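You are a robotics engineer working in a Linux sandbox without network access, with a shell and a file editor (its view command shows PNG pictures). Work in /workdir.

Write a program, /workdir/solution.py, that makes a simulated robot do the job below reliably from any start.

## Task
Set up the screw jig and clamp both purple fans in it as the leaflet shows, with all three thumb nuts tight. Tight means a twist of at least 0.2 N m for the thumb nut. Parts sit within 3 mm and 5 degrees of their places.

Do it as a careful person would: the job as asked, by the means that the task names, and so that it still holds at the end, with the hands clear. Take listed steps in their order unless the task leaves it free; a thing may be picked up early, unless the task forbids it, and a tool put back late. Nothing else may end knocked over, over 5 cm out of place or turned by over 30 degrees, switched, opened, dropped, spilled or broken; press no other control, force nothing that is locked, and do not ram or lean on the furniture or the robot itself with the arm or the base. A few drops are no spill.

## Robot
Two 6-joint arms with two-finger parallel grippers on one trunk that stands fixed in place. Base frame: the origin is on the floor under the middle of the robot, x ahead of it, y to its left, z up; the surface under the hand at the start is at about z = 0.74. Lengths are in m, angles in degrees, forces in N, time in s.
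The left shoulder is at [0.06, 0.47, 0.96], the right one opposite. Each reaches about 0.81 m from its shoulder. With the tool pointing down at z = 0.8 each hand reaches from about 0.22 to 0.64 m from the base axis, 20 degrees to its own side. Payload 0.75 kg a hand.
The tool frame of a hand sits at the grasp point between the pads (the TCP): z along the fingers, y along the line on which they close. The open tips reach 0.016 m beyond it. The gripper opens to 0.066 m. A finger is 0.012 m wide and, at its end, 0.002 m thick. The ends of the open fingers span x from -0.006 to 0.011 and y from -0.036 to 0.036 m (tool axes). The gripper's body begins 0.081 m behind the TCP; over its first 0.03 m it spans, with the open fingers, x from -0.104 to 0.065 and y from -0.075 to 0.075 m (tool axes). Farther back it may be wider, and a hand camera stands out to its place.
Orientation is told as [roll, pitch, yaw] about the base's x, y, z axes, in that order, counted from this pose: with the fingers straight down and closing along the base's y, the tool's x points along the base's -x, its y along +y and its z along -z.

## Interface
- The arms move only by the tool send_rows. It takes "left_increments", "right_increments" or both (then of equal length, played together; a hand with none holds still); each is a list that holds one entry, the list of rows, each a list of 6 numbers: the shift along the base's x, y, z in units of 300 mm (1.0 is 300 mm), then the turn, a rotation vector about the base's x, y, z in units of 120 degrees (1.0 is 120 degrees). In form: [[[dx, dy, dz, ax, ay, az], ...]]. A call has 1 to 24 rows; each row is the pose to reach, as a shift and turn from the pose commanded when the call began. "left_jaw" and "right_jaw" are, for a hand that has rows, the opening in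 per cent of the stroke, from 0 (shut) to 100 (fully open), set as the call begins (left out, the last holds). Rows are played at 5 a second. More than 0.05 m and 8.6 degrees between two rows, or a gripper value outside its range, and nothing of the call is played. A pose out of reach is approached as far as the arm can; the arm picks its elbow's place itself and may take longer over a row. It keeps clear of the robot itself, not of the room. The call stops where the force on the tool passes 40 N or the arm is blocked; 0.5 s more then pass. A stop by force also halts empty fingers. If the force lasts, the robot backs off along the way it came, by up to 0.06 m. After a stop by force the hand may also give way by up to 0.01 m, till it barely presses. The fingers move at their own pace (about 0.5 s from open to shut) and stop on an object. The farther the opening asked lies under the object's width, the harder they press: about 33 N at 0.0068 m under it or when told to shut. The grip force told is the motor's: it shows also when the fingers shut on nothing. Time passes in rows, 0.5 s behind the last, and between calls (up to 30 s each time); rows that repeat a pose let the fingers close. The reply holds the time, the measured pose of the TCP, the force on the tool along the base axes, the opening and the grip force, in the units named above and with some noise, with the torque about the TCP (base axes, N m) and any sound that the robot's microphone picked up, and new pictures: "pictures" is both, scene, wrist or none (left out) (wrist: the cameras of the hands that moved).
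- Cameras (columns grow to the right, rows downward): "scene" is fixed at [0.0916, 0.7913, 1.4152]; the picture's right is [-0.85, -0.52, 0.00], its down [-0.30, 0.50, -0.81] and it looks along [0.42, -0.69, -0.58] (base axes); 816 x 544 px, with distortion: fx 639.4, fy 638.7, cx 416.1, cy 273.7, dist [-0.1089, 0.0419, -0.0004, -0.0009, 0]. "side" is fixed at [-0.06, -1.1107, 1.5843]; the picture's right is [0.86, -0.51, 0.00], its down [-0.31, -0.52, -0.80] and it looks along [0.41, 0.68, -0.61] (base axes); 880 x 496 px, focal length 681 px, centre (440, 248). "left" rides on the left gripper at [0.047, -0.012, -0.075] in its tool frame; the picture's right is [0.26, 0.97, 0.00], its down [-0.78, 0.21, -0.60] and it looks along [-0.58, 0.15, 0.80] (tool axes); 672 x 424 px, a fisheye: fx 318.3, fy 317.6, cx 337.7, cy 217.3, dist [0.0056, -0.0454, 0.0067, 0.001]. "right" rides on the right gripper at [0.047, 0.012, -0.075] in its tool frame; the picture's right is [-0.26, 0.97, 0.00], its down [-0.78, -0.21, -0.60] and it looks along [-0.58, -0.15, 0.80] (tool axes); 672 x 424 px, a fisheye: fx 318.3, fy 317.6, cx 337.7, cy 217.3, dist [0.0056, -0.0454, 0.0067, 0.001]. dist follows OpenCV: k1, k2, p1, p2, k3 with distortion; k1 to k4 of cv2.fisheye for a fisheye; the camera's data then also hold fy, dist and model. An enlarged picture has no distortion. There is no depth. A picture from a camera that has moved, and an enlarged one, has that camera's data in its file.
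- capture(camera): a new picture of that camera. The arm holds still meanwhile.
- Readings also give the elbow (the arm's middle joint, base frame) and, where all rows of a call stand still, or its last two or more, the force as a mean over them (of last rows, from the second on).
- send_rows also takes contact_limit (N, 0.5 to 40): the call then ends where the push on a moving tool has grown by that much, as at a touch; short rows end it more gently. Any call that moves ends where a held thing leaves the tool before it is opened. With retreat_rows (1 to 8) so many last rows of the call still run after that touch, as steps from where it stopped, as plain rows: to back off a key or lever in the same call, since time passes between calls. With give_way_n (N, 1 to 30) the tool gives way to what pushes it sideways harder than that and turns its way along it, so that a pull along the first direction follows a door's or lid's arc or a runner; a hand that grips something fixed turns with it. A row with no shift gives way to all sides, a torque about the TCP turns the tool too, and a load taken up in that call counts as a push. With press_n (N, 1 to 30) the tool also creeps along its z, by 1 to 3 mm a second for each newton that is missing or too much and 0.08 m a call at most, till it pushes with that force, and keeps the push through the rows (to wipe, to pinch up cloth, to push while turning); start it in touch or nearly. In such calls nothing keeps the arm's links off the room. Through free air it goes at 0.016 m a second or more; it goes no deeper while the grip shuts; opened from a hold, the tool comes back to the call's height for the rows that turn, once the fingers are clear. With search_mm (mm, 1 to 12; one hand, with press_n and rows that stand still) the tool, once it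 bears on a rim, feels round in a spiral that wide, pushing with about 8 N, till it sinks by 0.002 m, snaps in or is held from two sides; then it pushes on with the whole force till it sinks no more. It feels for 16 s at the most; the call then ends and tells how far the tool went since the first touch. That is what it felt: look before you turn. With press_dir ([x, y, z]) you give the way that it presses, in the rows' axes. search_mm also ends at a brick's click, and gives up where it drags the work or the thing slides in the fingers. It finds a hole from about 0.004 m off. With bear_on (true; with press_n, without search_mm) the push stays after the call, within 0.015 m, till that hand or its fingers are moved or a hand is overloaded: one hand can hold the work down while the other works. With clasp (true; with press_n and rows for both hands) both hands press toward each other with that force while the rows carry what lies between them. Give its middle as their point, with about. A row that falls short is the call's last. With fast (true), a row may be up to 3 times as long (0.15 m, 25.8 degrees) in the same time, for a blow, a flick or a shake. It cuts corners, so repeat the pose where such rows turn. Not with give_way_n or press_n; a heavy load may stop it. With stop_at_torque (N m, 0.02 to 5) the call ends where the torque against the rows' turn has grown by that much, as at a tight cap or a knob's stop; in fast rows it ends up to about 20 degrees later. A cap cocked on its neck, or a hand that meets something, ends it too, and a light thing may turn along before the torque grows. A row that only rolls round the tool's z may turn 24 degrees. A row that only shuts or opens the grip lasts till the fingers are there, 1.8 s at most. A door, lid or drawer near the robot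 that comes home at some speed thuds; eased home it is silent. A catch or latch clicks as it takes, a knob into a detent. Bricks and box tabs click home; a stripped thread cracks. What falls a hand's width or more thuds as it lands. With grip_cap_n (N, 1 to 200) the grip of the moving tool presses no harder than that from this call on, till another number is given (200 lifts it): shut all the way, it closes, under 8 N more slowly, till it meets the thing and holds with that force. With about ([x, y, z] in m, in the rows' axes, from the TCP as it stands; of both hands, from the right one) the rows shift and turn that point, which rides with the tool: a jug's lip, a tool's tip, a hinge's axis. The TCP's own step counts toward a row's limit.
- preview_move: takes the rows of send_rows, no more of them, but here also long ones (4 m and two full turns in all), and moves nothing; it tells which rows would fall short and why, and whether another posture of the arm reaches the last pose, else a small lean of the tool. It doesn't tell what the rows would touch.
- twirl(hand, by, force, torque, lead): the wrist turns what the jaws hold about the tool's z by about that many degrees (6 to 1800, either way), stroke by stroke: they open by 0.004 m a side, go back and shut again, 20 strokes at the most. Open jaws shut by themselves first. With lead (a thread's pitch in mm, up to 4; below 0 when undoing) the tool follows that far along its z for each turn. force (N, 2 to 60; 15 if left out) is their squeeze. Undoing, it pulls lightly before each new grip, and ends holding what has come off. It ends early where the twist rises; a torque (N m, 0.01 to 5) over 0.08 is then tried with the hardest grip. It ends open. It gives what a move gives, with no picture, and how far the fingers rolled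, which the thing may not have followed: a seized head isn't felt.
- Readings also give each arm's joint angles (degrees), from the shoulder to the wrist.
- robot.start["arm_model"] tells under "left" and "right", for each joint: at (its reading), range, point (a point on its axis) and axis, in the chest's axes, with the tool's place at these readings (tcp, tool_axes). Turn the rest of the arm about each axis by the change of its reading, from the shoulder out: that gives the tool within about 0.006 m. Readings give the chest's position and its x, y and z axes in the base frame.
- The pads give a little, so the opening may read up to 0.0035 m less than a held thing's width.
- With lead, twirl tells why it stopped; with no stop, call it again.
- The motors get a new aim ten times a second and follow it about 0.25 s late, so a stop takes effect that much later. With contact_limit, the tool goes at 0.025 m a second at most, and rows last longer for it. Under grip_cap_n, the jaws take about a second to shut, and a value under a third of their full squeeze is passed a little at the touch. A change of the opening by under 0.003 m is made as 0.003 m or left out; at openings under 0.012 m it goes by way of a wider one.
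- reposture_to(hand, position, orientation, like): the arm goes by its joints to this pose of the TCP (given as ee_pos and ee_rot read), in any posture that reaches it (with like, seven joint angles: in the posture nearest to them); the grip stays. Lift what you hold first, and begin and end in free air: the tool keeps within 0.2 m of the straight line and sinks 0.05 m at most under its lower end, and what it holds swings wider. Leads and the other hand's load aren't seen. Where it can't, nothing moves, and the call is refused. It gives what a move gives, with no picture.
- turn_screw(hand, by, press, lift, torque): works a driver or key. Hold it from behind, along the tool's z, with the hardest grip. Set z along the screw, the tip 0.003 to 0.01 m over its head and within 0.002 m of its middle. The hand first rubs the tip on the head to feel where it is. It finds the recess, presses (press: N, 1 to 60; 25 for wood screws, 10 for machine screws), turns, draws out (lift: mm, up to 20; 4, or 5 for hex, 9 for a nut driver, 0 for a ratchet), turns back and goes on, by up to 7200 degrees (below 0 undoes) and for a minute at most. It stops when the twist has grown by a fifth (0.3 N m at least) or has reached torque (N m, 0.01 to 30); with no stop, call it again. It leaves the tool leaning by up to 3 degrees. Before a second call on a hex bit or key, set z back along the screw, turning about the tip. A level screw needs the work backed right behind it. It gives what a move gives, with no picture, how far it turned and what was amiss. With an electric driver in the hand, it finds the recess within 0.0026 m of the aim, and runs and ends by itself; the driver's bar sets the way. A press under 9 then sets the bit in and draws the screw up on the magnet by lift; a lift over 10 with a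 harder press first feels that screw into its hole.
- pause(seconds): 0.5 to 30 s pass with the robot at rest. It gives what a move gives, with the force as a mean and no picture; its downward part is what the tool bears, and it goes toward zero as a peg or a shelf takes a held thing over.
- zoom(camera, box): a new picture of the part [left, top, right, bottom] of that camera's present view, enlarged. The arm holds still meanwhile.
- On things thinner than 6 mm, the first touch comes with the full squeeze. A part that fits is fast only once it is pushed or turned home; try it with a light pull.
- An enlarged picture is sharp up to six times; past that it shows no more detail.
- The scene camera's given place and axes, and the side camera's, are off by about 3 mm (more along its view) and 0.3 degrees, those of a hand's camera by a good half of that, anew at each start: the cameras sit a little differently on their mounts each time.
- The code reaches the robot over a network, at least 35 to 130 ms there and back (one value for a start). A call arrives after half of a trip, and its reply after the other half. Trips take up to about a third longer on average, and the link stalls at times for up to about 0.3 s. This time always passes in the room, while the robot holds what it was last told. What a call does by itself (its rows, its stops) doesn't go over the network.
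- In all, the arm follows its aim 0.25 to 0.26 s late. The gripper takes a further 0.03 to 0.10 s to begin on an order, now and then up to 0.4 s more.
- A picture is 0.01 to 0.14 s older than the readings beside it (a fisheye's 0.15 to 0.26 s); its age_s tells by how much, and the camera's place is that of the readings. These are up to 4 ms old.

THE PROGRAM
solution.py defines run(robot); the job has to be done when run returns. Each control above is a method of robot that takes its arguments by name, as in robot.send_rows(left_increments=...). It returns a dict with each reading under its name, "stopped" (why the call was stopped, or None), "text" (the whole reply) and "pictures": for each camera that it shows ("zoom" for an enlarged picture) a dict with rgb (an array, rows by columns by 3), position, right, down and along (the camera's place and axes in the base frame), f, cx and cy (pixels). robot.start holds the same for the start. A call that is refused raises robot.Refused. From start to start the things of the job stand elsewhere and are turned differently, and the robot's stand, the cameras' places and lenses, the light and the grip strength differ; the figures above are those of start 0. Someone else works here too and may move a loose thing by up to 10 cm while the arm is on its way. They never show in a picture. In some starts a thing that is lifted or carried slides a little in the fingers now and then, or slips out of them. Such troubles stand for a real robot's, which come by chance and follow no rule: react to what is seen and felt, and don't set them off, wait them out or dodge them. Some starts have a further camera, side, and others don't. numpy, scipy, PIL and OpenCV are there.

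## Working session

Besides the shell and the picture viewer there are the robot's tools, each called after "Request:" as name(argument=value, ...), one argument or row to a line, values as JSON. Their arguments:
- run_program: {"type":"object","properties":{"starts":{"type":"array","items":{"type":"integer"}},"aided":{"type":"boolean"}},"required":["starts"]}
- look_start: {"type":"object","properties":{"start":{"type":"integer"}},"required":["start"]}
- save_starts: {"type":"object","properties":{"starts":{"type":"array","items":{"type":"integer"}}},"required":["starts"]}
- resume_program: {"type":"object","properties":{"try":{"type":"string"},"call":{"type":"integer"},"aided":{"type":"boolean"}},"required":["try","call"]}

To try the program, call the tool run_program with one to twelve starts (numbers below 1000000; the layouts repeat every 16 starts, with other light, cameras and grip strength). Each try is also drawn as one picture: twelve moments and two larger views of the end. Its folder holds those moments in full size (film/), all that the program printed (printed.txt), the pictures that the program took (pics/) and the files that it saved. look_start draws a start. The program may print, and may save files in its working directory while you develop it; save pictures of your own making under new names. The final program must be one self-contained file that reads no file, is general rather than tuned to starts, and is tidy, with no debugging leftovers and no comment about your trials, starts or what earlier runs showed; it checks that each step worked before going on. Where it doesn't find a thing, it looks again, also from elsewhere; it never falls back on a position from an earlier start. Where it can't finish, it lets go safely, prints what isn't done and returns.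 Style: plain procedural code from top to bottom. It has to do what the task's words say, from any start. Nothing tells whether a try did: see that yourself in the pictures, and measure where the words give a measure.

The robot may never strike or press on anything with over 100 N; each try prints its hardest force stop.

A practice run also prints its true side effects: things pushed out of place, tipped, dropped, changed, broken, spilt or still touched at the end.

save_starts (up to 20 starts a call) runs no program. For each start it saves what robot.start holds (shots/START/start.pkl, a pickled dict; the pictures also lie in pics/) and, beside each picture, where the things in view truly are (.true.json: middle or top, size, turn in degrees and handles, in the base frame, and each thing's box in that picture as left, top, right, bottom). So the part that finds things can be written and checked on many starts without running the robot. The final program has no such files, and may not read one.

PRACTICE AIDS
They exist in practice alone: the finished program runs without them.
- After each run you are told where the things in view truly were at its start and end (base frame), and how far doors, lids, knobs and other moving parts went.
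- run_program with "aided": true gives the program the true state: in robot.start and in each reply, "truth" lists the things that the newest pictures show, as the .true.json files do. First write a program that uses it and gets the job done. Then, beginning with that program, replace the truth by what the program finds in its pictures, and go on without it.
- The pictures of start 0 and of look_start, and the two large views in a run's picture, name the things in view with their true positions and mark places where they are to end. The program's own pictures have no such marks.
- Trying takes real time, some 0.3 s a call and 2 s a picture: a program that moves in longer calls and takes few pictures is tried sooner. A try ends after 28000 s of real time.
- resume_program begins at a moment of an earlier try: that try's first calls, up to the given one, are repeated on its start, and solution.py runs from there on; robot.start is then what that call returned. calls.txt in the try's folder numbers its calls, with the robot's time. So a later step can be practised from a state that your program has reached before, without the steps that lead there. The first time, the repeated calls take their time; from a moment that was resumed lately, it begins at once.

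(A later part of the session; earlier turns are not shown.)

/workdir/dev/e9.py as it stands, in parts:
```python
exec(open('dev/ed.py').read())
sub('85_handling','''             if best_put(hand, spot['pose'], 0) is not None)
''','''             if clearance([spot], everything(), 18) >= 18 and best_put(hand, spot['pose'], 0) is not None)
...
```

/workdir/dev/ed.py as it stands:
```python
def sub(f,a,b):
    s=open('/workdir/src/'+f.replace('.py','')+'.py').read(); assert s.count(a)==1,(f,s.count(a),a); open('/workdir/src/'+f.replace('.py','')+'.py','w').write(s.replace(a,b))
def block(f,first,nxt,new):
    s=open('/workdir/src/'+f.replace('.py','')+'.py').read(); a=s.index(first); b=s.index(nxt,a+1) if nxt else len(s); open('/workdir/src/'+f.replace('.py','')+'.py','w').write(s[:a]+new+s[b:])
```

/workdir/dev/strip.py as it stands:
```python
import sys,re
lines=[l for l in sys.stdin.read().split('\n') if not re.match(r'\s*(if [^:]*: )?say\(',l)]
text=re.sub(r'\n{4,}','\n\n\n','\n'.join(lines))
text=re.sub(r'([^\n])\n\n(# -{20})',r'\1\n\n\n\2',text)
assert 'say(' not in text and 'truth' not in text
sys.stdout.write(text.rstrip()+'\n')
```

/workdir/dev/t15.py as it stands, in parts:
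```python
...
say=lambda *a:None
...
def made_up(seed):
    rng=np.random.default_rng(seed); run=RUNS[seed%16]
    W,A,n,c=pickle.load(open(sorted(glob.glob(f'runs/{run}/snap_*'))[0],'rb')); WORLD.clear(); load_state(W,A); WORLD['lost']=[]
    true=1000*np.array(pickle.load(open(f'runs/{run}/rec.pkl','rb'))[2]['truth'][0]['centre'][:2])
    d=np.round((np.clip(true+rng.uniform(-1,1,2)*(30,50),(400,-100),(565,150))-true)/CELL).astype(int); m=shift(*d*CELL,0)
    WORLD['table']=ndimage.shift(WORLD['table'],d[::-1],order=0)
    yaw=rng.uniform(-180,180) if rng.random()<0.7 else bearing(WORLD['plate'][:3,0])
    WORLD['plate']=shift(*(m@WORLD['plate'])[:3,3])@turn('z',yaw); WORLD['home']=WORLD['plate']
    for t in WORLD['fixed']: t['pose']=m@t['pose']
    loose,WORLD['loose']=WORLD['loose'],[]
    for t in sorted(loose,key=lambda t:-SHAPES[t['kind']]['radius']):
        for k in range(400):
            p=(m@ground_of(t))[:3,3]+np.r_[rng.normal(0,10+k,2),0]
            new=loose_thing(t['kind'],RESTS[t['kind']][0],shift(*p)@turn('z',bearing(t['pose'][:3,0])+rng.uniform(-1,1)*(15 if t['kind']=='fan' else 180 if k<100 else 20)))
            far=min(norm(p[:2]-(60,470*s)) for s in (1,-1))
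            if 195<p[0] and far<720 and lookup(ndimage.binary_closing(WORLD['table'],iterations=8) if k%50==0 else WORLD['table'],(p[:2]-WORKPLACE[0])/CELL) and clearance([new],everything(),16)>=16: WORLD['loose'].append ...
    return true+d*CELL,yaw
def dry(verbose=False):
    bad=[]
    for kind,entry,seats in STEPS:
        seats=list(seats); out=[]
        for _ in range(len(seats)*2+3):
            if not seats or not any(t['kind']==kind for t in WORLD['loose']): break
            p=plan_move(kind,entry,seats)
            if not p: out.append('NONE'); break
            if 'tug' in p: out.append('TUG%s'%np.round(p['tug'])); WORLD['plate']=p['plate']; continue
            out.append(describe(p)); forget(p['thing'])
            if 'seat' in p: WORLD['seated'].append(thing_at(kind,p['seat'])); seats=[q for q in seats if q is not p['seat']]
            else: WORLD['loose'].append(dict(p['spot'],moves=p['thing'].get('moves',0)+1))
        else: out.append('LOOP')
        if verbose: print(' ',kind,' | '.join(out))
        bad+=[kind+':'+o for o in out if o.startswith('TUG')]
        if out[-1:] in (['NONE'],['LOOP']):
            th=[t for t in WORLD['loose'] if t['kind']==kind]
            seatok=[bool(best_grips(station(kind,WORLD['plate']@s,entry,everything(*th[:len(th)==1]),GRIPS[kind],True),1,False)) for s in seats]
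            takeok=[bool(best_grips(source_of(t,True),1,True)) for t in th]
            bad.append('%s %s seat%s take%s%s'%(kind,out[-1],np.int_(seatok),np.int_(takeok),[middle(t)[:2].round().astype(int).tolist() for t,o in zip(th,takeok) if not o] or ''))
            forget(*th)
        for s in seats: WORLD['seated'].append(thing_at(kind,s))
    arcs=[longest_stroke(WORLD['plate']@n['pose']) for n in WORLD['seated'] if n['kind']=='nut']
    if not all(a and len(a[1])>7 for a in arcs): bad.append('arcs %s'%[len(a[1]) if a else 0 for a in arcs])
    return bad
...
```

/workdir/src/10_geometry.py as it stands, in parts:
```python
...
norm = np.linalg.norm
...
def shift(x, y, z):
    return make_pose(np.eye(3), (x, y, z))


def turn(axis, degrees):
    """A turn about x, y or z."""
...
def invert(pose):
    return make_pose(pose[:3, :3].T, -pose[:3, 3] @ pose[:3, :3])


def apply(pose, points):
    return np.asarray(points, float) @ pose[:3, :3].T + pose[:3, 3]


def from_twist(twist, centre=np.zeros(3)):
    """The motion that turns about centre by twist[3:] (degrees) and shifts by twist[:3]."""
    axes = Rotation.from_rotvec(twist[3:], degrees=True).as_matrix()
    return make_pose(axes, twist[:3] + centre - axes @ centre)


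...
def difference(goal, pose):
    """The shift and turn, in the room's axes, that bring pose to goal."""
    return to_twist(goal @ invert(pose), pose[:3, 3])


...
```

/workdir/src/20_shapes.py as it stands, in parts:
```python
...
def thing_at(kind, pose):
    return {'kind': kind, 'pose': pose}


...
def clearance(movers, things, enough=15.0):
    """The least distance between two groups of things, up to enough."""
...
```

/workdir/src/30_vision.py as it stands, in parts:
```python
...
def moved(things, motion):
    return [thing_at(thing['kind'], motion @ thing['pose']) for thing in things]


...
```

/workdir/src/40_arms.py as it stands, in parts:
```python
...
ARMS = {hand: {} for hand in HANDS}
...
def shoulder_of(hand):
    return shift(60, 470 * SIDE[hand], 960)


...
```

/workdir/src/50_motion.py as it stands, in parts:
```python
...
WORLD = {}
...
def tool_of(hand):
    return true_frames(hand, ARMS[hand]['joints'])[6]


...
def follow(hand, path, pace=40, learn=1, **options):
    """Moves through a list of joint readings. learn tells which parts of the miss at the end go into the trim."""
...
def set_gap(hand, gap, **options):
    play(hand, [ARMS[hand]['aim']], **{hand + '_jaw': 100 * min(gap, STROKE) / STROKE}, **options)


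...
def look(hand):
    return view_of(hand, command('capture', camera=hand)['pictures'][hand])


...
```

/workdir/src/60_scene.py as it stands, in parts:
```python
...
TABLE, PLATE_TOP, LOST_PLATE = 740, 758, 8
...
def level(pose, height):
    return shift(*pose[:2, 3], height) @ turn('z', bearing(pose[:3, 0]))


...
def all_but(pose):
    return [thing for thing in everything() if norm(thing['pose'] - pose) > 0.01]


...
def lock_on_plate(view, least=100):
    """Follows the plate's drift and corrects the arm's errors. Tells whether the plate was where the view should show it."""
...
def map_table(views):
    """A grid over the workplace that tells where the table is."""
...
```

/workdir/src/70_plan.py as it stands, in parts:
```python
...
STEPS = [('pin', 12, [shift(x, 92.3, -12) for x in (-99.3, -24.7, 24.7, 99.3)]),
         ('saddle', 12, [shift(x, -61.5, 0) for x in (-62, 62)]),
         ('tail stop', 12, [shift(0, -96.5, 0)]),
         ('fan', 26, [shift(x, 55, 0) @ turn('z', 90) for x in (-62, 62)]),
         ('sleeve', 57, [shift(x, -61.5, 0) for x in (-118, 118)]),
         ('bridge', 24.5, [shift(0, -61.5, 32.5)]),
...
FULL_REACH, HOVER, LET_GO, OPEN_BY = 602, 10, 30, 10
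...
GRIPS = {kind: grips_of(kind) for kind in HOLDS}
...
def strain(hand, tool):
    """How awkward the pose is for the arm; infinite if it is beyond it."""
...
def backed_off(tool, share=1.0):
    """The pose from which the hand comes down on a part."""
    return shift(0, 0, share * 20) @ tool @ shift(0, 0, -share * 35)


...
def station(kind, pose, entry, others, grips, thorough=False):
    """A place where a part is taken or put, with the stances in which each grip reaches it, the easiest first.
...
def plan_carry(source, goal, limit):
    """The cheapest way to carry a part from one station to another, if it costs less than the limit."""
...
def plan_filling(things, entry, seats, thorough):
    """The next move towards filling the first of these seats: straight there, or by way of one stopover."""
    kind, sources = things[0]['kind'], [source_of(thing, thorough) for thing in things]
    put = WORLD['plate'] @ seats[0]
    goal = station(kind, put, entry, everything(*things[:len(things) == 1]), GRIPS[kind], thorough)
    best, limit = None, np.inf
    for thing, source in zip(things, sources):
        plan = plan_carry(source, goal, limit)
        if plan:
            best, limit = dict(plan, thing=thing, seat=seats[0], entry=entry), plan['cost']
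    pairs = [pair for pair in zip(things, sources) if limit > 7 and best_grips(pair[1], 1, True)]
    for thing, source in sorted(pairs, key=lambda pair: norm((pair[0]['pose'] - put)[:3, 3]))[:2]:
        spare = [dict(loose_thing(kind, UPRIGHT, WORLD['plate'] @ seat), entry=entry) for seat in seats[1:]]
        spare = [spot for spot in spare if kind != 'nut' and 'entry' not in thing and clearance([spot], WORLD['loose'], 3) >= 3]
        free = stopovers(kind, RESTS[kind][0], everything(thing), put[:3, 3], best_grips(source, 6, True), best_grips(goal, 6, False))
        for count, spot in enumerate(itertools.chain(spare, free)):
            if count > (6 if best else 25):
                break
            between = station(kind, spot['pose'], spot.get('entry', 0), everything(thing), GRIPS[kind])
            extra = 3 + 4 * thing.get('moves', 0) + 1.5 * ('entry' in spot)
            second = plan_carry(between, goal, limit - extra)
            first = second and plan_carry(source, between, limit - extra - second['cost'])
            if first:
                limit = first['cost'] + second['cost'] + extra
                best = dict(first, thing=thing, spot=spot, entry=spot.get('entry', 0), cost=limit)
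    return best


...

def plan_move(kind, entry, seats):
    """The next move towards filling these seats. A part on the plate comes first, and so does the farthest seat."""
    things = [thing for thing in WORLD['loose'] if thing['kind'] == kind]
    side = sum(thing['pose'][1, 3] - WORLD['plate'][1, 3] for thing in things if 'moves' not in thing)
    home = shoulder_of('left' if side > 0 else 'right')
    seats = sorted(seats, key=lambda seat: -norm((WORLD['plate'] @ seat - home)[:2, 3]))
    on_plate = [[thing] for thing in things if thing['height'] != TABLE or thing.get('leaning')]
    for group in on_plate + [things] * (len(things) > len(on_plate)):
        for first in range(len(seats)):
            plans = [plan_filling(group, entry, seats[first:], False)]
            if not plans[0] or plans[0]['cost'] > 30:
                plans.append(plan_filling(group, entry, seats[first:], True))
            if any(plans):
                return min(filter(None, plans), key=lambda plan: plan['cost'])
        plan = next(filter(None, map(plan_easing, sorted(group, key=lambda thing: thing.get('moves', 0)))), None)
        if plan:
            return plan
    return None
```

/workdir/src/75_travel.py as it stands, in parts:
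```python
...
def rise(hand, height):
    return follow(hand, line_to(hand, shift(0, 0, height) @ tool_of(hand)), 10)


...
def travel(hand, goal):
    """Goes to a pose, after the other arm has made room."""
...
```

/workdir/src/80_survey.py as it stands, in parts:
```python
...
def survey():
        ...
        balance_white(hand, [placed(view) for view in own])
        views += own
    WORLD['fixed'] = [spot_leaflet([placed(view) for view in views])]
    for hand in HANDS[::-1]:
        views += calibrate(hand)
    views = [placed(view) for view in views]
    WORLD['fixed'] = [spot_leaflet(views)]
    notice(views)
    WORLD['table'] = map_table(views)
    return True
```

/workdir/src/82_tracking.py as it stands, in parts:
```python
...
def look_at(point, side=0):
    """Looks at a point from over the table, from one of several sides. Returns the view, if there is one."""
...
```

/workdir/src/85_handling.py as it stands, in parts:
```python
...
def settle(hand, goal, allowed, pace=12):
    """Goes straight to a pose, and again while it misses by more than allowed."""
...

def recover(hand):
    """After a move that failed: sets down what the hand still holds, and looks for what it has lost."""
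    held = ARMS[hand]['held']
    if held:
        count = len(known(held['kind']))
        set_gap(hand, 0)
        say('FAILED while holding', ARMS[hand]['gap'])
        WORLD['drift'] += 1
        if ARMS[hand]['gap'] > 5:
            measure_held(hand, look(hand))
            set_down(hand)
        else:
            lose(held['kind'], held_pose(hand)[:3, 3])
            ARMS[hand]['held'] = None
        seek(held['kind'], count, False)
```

```bash
cd /workdir; grep -n "^def from_twist" -A8 src/10_geometry.py; grep -n "^def moved\|^def middle\|^def clearance" -A12 src/20_shapes.py | head -50; python3 - <<'E'
exec(open('dev/ed.py').read())
block('70_plan','def plan_move(',None,'''def plan_seating(things, entry, seats):
    """The next move towards filling one of these seats, the first if it can be done."""
    for first in range(len(seats)):
        plans = [plan_filling(things, entry, seats[first:], False)]
        if not plans[0] or plans[0]['cost'] > 30:
            plans.append(plan_filling(things, entry, seats[first:], True))
        if any(plans):
            return min(filter(None, plans), key=lambda plan: plan['cost'])
    return None


def dragged(point, pull):
    """The plate's pose after a point of it has been pulled this far. It slides on its feet and turns a little."""
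    lever = (point - WORLD['plate'][:3, 3]) * (1, 1, 0)
    angle = np.degrees(np.cross(lever, pull)[2] / (160 ** 2 + lever @ lever))
    return level(from_twist(np.r_[pull, 0, 0, angle], point) @ WORLD['plate'], PLATE_TOP)


def tugs():
    """The pulls on a stud that leave the plate near its first place and clear of the other things."""
    for seat in STEPS[-1][2]:
        stud = station('nut', shift(0, 0, -9) @ WORLD['plate'] @ seat, 0, all_but(WORLD['plate'] @ seat), GRIPS['nut'])
        hold = plan_carry(stud, stud, 15)
        for heading in (180, 140, 220, 100, 260) if hold else ():
            for length in (42, 34, 26, 18, 12):
                pull = apply(turn('z', heading), (length, 0, 0))
                pose = dragged(stud['pose'][:3, 3], pull)
                jig = [thing_at('plate', pose)] + moved(WORLD['seated'], pose)
                if (norm((pose - WORLD['first place'])[:2, 3]) < 33 and clearance(jig, WORLD['loose'] + WORLD['fixed'], 4) >= 4
                        and strain(hold['grip']['hand'], shift(*pull) @ hold['take']['pose'] @ hold['grip']['pose']) < 10):
                    yield dict(hold, pull=pull, plate=pose)
                    break


def plan_tug(things, entry, seats):
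    """The tug after which one of these seats is the easiest to fill."""
    before, plans = WORLD['plate'], []
    for tug in list(tugs()):
        WORLD['plate'] = tug['plate']
        onward = plan_seating(things, entry, seats)
        WORLD['plate'] = before
        if onward:
            plans.append(dict(tug, cost=tug['cost'] + onward['cost']))
    return min(plans, key=lambda plan: plan['cost'], default=None)


def plan_move(kind, entry, seats):
    """The next move towards filling these seats. A part on the plate comes first, and so does the farthest seat."""
    things = sorted((thing for thing in WORLD['loose'] if thing['kind'] == kind), key=lambda thing: thing.get('moves', 0))
    side = sum(thing['pose'][1, 3] - WORLD['plate'][1, 3] for thing in things if 'moves' not in thing)
    home = shoulder_of('left' if side > 0 else 'right')
    seats = sorted(seats, key=lambda seat: -norm((WORLD['plate'] @ seat - home)[:2, 3]))
    on_plate = [[thing] for thing in things if thing['height'] != TABLE or thing.get('leaning')]
    for group in on_plate + [things] * (len(things) > len(on_plate)):
        plan = (plan_seating(group, entry, seats) or 'moves' in group[-1] and plan_tug(group, entry, seats)
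                or next(filter(None, map(plan_easing, group)), None))
        if plan:
            return plan
    return None
''')
sub('85_handling','''def recover(hand):''','''def tug_plate(plan):
    """Takes hold of a stud and slides the plate by it."""
    hand, tool = plan['grip']['hand'], invert(WORLD['plate']) @ plan['take']['pose'] @ plan['grip']['pose']
    arm = ARMS[hand]
    if travel(hand, backed_off(WORLD['plate'] @ tool)):
        set_gap(hand, plan['take']['gap'])
        if lock_on_plate(look(hand)) and settle(hand, WORLD['plate'] @ tool, 2.2, 8):
            set_gap(hand, 0)
            trim, start = arm['trim'], tool_of(hand)
            settle(hand, shift(*plan['pull']) @ start, 4, 3)
            arm['trim'] = trim
            follow(hand, [arm['joints']], learn=0)
            say('  tugged', arm['gap'], plan['pull'], difference(tool_of(hand), start), arm['force'])
            WORLD['plate'] = dragged(plan['take']['pose'][:3, 3], (tool_of(hand) - start)[:3, 3] * (1, 1, 0))
            set_gap(hand, plan['take']['gap'])
        rise(hand, LET_GO)
    WORLD['drift'] += 5
    look_at(WORLD['plate'][:3, 3])


def recover(hand):''')
sub('95_run','''        if plan:
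            say('  plan',''','''        if plan and 'pull' in plan:
            say('NOTE tug', plan['pull'], plan['grip']['hand'], plan['take']['pose'][:3, 3])
            tug_plate(plan)
        elif plan:
            say('  plan',''')
sub('80_survey',"""    WORLD['table'] = map_table(views)
""","""    WORLD.update({'table': map_table(views), 'first place': WORLD['plate']})
""")
E
sed -i "s/WORLD\['home'\]=WORLD\['plate'\]/WORLD['first place']=WORLD['plate']/; s/if 'tug' in p: out.append('TUG%s'%np.round(p\['tug'\]))/if 'pull' in p: out.append('TUG%s'%np.round(p['pull'][:2]))/; s/range(len(seats)\*2+3)/range(len(seats)*2+4)/" dev/t15.py
export OMP_NUM_THREADS=1 OPENBLAS_NUM_THREADS=1; (timeout 560 python3 dev/t15.py "[6,9,15,18,20,21]" > /tmp/m1.txt 2>&1 & timeout 560 python3 dev/t15.py "[23,26,31,37,39,52]" > /tmp/m2.txt 2>&1; wait); sort -n /tmp/m1.txt /tmp/m2.txt | cut -c1-250
```

```text
48:def from_twist(twist, centre=np.zeros(3)):
49-    """The motion that turns about centre by twist[3:] (degrees) and shifts by twist[:3]."""
50-    axes = Rotation.from_rotvec(twist[3:], degrees=True).as_matrix()
51-    return make_pose(axes, twist[:3] + centre - axes @ centre)
52-
53-
54-def to_twist(motion, centre=np.zeros(3)):
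55-    return np.r_[apply(motion, centre) - centre, Rotation.from_matrix(motion[:3, :3]).as_rotvec(degrees=True)]
56-
163:def middle(thing):
164-    return apply(thing['pose'], SHAPES[thing['kind']]['middle'])
165-
166-
167-def hand_things(hand, tool, gap):
168-    return [thing_at('finger+', tool @ shift(0, gap / 2, 0)), thing_at('finger-', tool @ shift(0, -gap / 2, 0)),
169-            thing_at(hand + ' palm', tool)]
170-
171-
172:def clearance(movers, things, enough=15.0):
173-    """The least distance between two groups of things, up to enough."""
174-    least = enough
175-    for mover, thing in itertools.product(movers, things):
176-        if norm(middle(mover) - middle(thing)) > SHAPES[mover['kind']]['radius'] + SHAPES[thing['kind']]['radius'] + least:
177-            continue
178-        for a, b in ((mover, thing), (thing, mover)):
179-            shape = SHAPES[b['kind']]
180-            points = apply(invert(b['pose']) @ a['pose'], SHAPES[a['kind']]['cloud'])
181-            points = points[((points > shape['low'] - least) & (points < shape['high'] + least)).all(1)]
182-            if len(points):
183-                least = min(least, *(depth_outside(planes, points).min() for planes in shape['planes']))
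184-        if least < 0:
6 [445. 135.] -45 bridge:TUG[-3. 18.] (60 s)
9 [ 502. -102.] 100 tail stop:TUG[-32. -27.] (24 s)
15 [555.  80.] -164 pin:TUG[-32.  27.] (44 s)
18 [490.  70.] -150 tail stop:TUG[ -2. -12.] (50 s)
20 [545. -59.] 8 fan LOOP seat[1] take[1] (200 s)
21 [543.  17.] -5 fan:TUG[-26.  22.] (57 s)
23 [555. -35.] -139 pin LOOP seat[0] take[1] (164 s)
26 [495.  25.] 77 tail stop:TUG[-42.   0.] (25 s)
31 [565.   5.] -10 fan:TUG[-7. 41.]; fan LOOP seat[1] take[1] (183 s)
37 [538.  22.] 73 tail stop:TUG[-42.   0.] (26 s)
39 [545. -45.] -70 fan:TUG[-32.  27.]; fan LOOP seat[1] take[1] (95 s)
```

```bash
cd /workdir && ls src && wc -l src/*.py && python3 dev/lint.py; cat build.sh; diff -r bak/src_run030 src | head -300
```

```text
10_geometry.py
20_shapes.py
30_vision.py
40_arms.py
50_motion.py
60_scene.py
70_plan.py
75_travel.py
80_survey.py
82_tracking.py
85_handling.py
90_nuts.py
95_run.py
    80 src/10_geometry.py
   206 src/20_shapes.py
   230 src/30_vision.py
   143 src/40_arms.py
   148 src/50_motion.py
   334 src/60_scene.py
   338 src/70_plan.py
    92 src/75_travel.py
    58 src/80_survey.py
    65 src/82_tracking.py
   326 src/85_handling.py
    96 src/90_nuts.py
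    75 src/95_run.py
  2191 total
unused ['dump', '__init__', '__getattr__', 'txt']
#!/bin/bash
# build.sh            -> final solution ; build.sh dev [extra files] -> with the development wrapper
cd /workdir
if [ "$1" = dev ]; then shift; cat src/*.py "$@" dev/wrap.py > solution.py; else cat src/*.py | python3 dev/strip.py > solution.py; fi
python3 -m py_compile solution.py && wc -l solution.py
diff -r bak/src_run030/70_plan.py src/70_plan.py
129c129
<     swings = (0, -15, 15, -25, 25, -35, 35) if thorough and not entry and kind not in ROUND else (0,)
---
>     swings = (0, -15, 15, -25, 25, -35, 35, -45, 45, -55, 55) if thorough and not entry and kind not in ROUND else (0,)
279a280,325
> def plan_seating(things, entry, seats):
>     """The next move towards filling one of these seats, the first if it can be done."""
>     for first in range(len(seats)):
>         plans = [plan_filling(things, entry, seats[first:], False)]
>         if not plans[0] or plans[0]['cost'] > 30:
>             plans.append(plan_filling(things, entry, seats[first:], True))
>         if any(plans):
>             return min(filter(None, plans), key=lambda plan: plan['cost'])
>     return None
> 
> 
> def dragged(point, pull):
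>     """The plate's pose after a point of it has been pulled this far. It slides on its feet and turns a little."""
>     lever = (point - WORLD['plate'][:3, 3]) * (1, 1, 0)
>     angle = np.degrees(np.cross(lever, pull)[2] / (160 ** 2 + lever @ lever))
>     return level(from_twist(np.r_[pull, 0, 0, angle], point) @ WORLD['plate'], PLATE_TOP)
> 
> 
> def tugs():
>     """The pulls on a stud that leave the plate near its first place and clear of the other things."""
>     for seat in STEPS[-1][2]:
>         stud = station('nut', shift(0, 0, -9) @ WORLD['plate'] @ seat, 0, all_but(WORLD['plate'] @ seat), GRIPS['nut'])
>         hold = plan_carry(stud, stud, 15)
>         for heading in (180, 140, 220, 100, 260) if hold else ():
>             for length in (42, 34, 26, 18, 12):
>                 pull = apply(turn('z', heading), (length, 0, 0))
>                 pose = dragged(stud['pose'][:3, 3], pull)
>                 jig = [thing_at('plate', pose)] + moved(WORLD['seated'], pose)
>                 if (norm((pose - WORLD['first place'])[:2, 3]) < 33 and clearance(jig, WORLD['loose'] + WORLD['fixed'], 4) >= 4
>                         and strain(hold['grip']['hand'], shift(*pull) @ hold['take']['pose'] @ hold['grip']['pose']) < 10):
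>                     yield dict(hold, pull=pull, plate=pose)
>                     break
> 
> 
> def plan_tug(things, entry, seats):
>     """The tug after which one of these seats is the easiest to fill."""
>     before, plans = WORLD['plate'], []
>     for tug in list(tugs()):
>         WORLD['plate'] = tug['plate']
>         onward = plan_seating(things, entry, seats)
>         WORLD['plate'] = before
>         if onward:
>             plans.append(dict(tug, cost=tug['cost'] + onward['cost']))
>     return min(plans, key=lambda plan: plan['cost'], default=None)
> 
> 
282c328
<     things = [thing for thing in WORLD['loose'] if thing['kind'] == kind]
---
>     things = sorted((thing for thing in WORLD['loose'] if thing['kind'] == kind), key=lambda thing: thing.get('moves', 0))
288,294c334,335
<         for first in range(len(seats)):
<             plans = [plan_filling(group, entry, seats[first:], False)]
<             if not plans[0] or plans[0]['cost'] > 30:
<                 plans.append(plan_filling(group, entry, seats[first:], True))
<             if any(plans):
<                 return min(filter(None, plans), key=lambda plan: plan['cost'])
<         plan = next(filter(None, map(plan_easing, sorted(group, key=lambda thing: thing.get('moves', 0)))), None)
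---
>         plan = (plan_seating(group, entry, seats) or 'moves' in group[-1] and plan_tug(group, entry, seats)
>                 or next(filter(None, map(plan_easing, group)), None))
diff -r bak/src_run030/80_survey.py src/80_survey.py
57c57
<     WORLD['table'] = map_table(views)
---
>     WORLD.update({'table': map_table(views), 'first place': WORLD['plate']})
diff -r bak/src_run030/85_handling.py src/85_handling.py
291a292,311
> def tug_plate(plan):
>     """Takes hold of a stud and slides the plate by it."""
>     hand, tool = plan['grip']['hand'], invert(WORLD['plate']) @ plan['take']['pose'] @ plan['grip']['pose']
>     arm = ARMS[hand]
>     if travel(hand, backed_off(WORLD['plate'] @ tool)):
>         set_gap(hand, plan['take']['gap'])
>         if lock_on_plate(look(hand)) and settle(hand, WORLD['plate'] @ tool, 2.2, 8):
>             set_gap(hand, 0)
>             trim, start = arm['trim'], tool_of(hand)
>             settle(hand, shift(*plan['pull']) @ start, 4, 3)
>             arm['trim'] = trim
>             follow(hand, [arm['joints']], learn=0)
>             say('  tugged', arm['gap'], plan['pull'], difference(tool_of(hand), start), arm['force'])
>             WORLD['plate'] = dragged(plan['take']['pose'][:3, 3], (tool_of(hand) - start)[:3, 3] * (1, 1, 0))
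>             set_gap(hand, plan['take']['gap'])
>         rise(hand, LET_GO)
>     WORLD['drift'] += 5
>     look_at(WORLD['plate'][:3, 3])
> 
> 
diff -r bak/src_run030/90_nuts.py src/90_nuts.py
44,45c44,45
<     """Grips the nut and turns it, so many notches at a time, till it resists. Returns the greatest twist felt, or None."""
<     arm, tight, twist, done = ARMS[hand], tight_reading(grips[0]), None, 0
---
>     """Grips the nut and turns it, so many notches at a time, till it resists hard or long. Returns the greatest twist, or None."""
>     arm, tight, twist, done, resisting = ARMS[hand], tight_reading(grips[0]), None, 0, 0
50c50
<     while done < len(grips) - 1 and (twist or 0) < tight and abs(arm['gap'] - WIDTHS['nut']) < (2.4 if done else 3.5):
---
>     while done < len(grips) - 1 and resisting < 3 and abs(arm['gap'] - WIDTHS['nut']) < (2.4 if done else 3.5):
54a55
>         resisting += 3 if twist > tight + 0.15 or not free else twist >= tight
diff -r bak/src_run030/95_run.py src/95_run.py
29c29,32
<         if plan:
---
>         if plan and 'pull' in plan:
>             say('NOTE tug', plan['pull'], plan['grip']['hand'], plan['take']['pose'][:3, 3])
>             tug_plate(plan)
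>         elif plan:
```

```bash
cd /workdir; cat dev/x10.py; cat dev/wrap.py
```

```text
_choices=[]; _ls=longest_stroke; _do_job=do_job
def longest_stroke(seat):
    _choices.append(_ls(seat)); return _choices[-1]
def do_job():
    undone=_do_job(); say('JOB',undone)
    if undone: return undone
    for nut,(hand,grips) in zip(known('nut'),_choices):
        arm=ARMS[hand]; k=min(len(grips)-1,len(grips)//2+6); g=grips[k]
        travel(hand,shift(0,0,LET_GO)@WORLD['plate']@nut['pose']@g); set_gap(hand,NUT_GAP)
        pose=sight_nut(hand,nut)
        if pose is None or not settle(hand,pose@g,2,8): rise(hand,LET_GO); continue
        set_gap(hand,0); offset=invert(pose@g)@tool_of(hand); out=[]
        n=min(2*k,22)
        for j in list(range(1,n+1))+list(range(n-1,n-7,-1)):
            follow(hand,[joints_for(hand,pose@turn('z',3*j)@g@offset)],learn=0); out.append(int(round(100*arm['torque'][2])))
        say('UNDO',hand,angle_between(g[:3,2],DOWN[2,:3]),arm['gap'],out[:n],out[n:])
        set_gap(hand,NUT_GAP); rise(hand,LET_GO)

# ======== development wrapper
import pickle as _pk, time as _tm, os as _os, traceback as _tb, glob as _gl
class _Rec:
    def __init__(s,robot): s.r=robot; s.start=robot.start; s.Refused=robot.Refused; s.n=0; s.f=open('rec.pkl','wb'); s.dump('start',{},robot.start); s.clock=robot.start.get('clock',0)
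    def dump(s,name,kw,reply):
        d={k:v for k,v in reply.items() if k!='pictures'}
        d['pictures']={c:dict(p,rgb=cv2.imencode('.png',p['rgb'],[cv2.IMWRITE_PNG_COMPRESSION,1])[1]) for c,p in reply.get('pictures',{}).items()}
        if d['pictures'] and 'plate' in WORLD and WORLD['plate'][2,3]>0: d['n']=s.n; d['state']=({k:v for k,v in WORLD.items() if k not in('robot','table')},ARMS)
        _pk.dump((name,kw,d),s.f); s.f.flush()
    def __getattr__(s,name):
        def call(**kw):
            reply=getattr(s.r,name)(**kw); s.n+=1; s.dump(name,kw,reply); s.last=reply; s.clock=reply.get('clock',s.clock)
            if reply.get('stopped'): say('STOPPED',name,reply['stopped'])
            return reply
        return call
_LOG=open('log.txt','w')
np.set_printoptions(precision=1,suppress=True,linewidth=200)
def say(*a):
    r=WORLD.get('robot'); print('[%d %.0f]'%(r.n,r.clock) if r else '',*[round(float(x),2) if isinstance(x,(float,np.floating)) else x for x in a],file=_LOG,flush=True)
    if a[0]=='MARK':
        _pk.dump(({k:v for k,v in WORLD.items() if k not in('robot','bare')},ARMS,r.n,r.clock),open('snap_%04d.pkl'%r.n,'wb'))
        if globals().get('STOP_AT')==a[1]: raise SystemError('dev stop')
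_tr=take_readings
def take_readings(reply):
    _tr(reply)
    for h in HANDS:
        if h+'_ft_force' in reply: ARMS[h]['force']=np.array(reply[h+'_ft_force'])
_run=run
def run(robot):
    global wake_up,survey
    t=_tm.time(); c=_tm.process_time(); rec=_Rec(robot)
    if rec.clock>1:
        k=_os.getcwd().split('start')[-1].split('_')[0]; table=None
        for f in sorted(_gl.glob('/workdir/runs/*_start%s/snap_*.pkl'%k),reverse=True):
            W,A,n,clock=_pk.load(open(f,'rb')); table=W['table'] if table is None else table
            if abs(clock-rec.clock)<0.6 and f.split('/')[-2]!=_os.getcwd().split('/')[-1]: break
        else:
            W=None
            for f in sorted(_gl.glob('/workdir/runs/*_start%s/rec.pkl'%k),reverse=True)[1:]:
                fh=open(f,'rb')
                try:
                    while W is None:
                        d=_pk.load(fh)[2]; clock=d.get('clock',clock)
                        if 'state' in d and abs(clock-rec.clock)<0.45: (W,A),n=d['state'],d.get('n',0); W['table']=table
                except Exception: pass
                if W: break
        WORLD.update(W,robot=rec); [ARMS[h].update(A[h]) for h in HANDS]; rec.n=n; say('RESUMED',f); [WORLD.setdefault('drift',0),WORLD.update(lost=WORLD.get('lost') if isinstance(WORLD.get('lost'),list) else [])]; [t.setdefault('seat',t['pose']) for t in WORLD['seated']]; [a.setdefault('held',None) for a in ARMS.values()]
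        wake_up=lambda r:None; survey=lambda:True
    try: _run(rec)
    except Exception as e:
        say('Error',_tb.format_exc()[-900:] if 'dev stop' not in str(e) else 'dev stop'); print(repr(e))
    say('real',_tm.time()-t,'cpu',_tm.process_time()-c,'MB',__import__('resource').getrusage(0).ru_maxrss//1024)
def txt(r): return ' | '.join(l for l in r['text'].split('\n') if not l.startswith(('left','right','chest','clock')))[:330]
def truth(name): return [(t['centre'],t['yaw'],t['tilt']) for t in WORLD['robot'].last.get('truth',[]) if name in t['name']]
```

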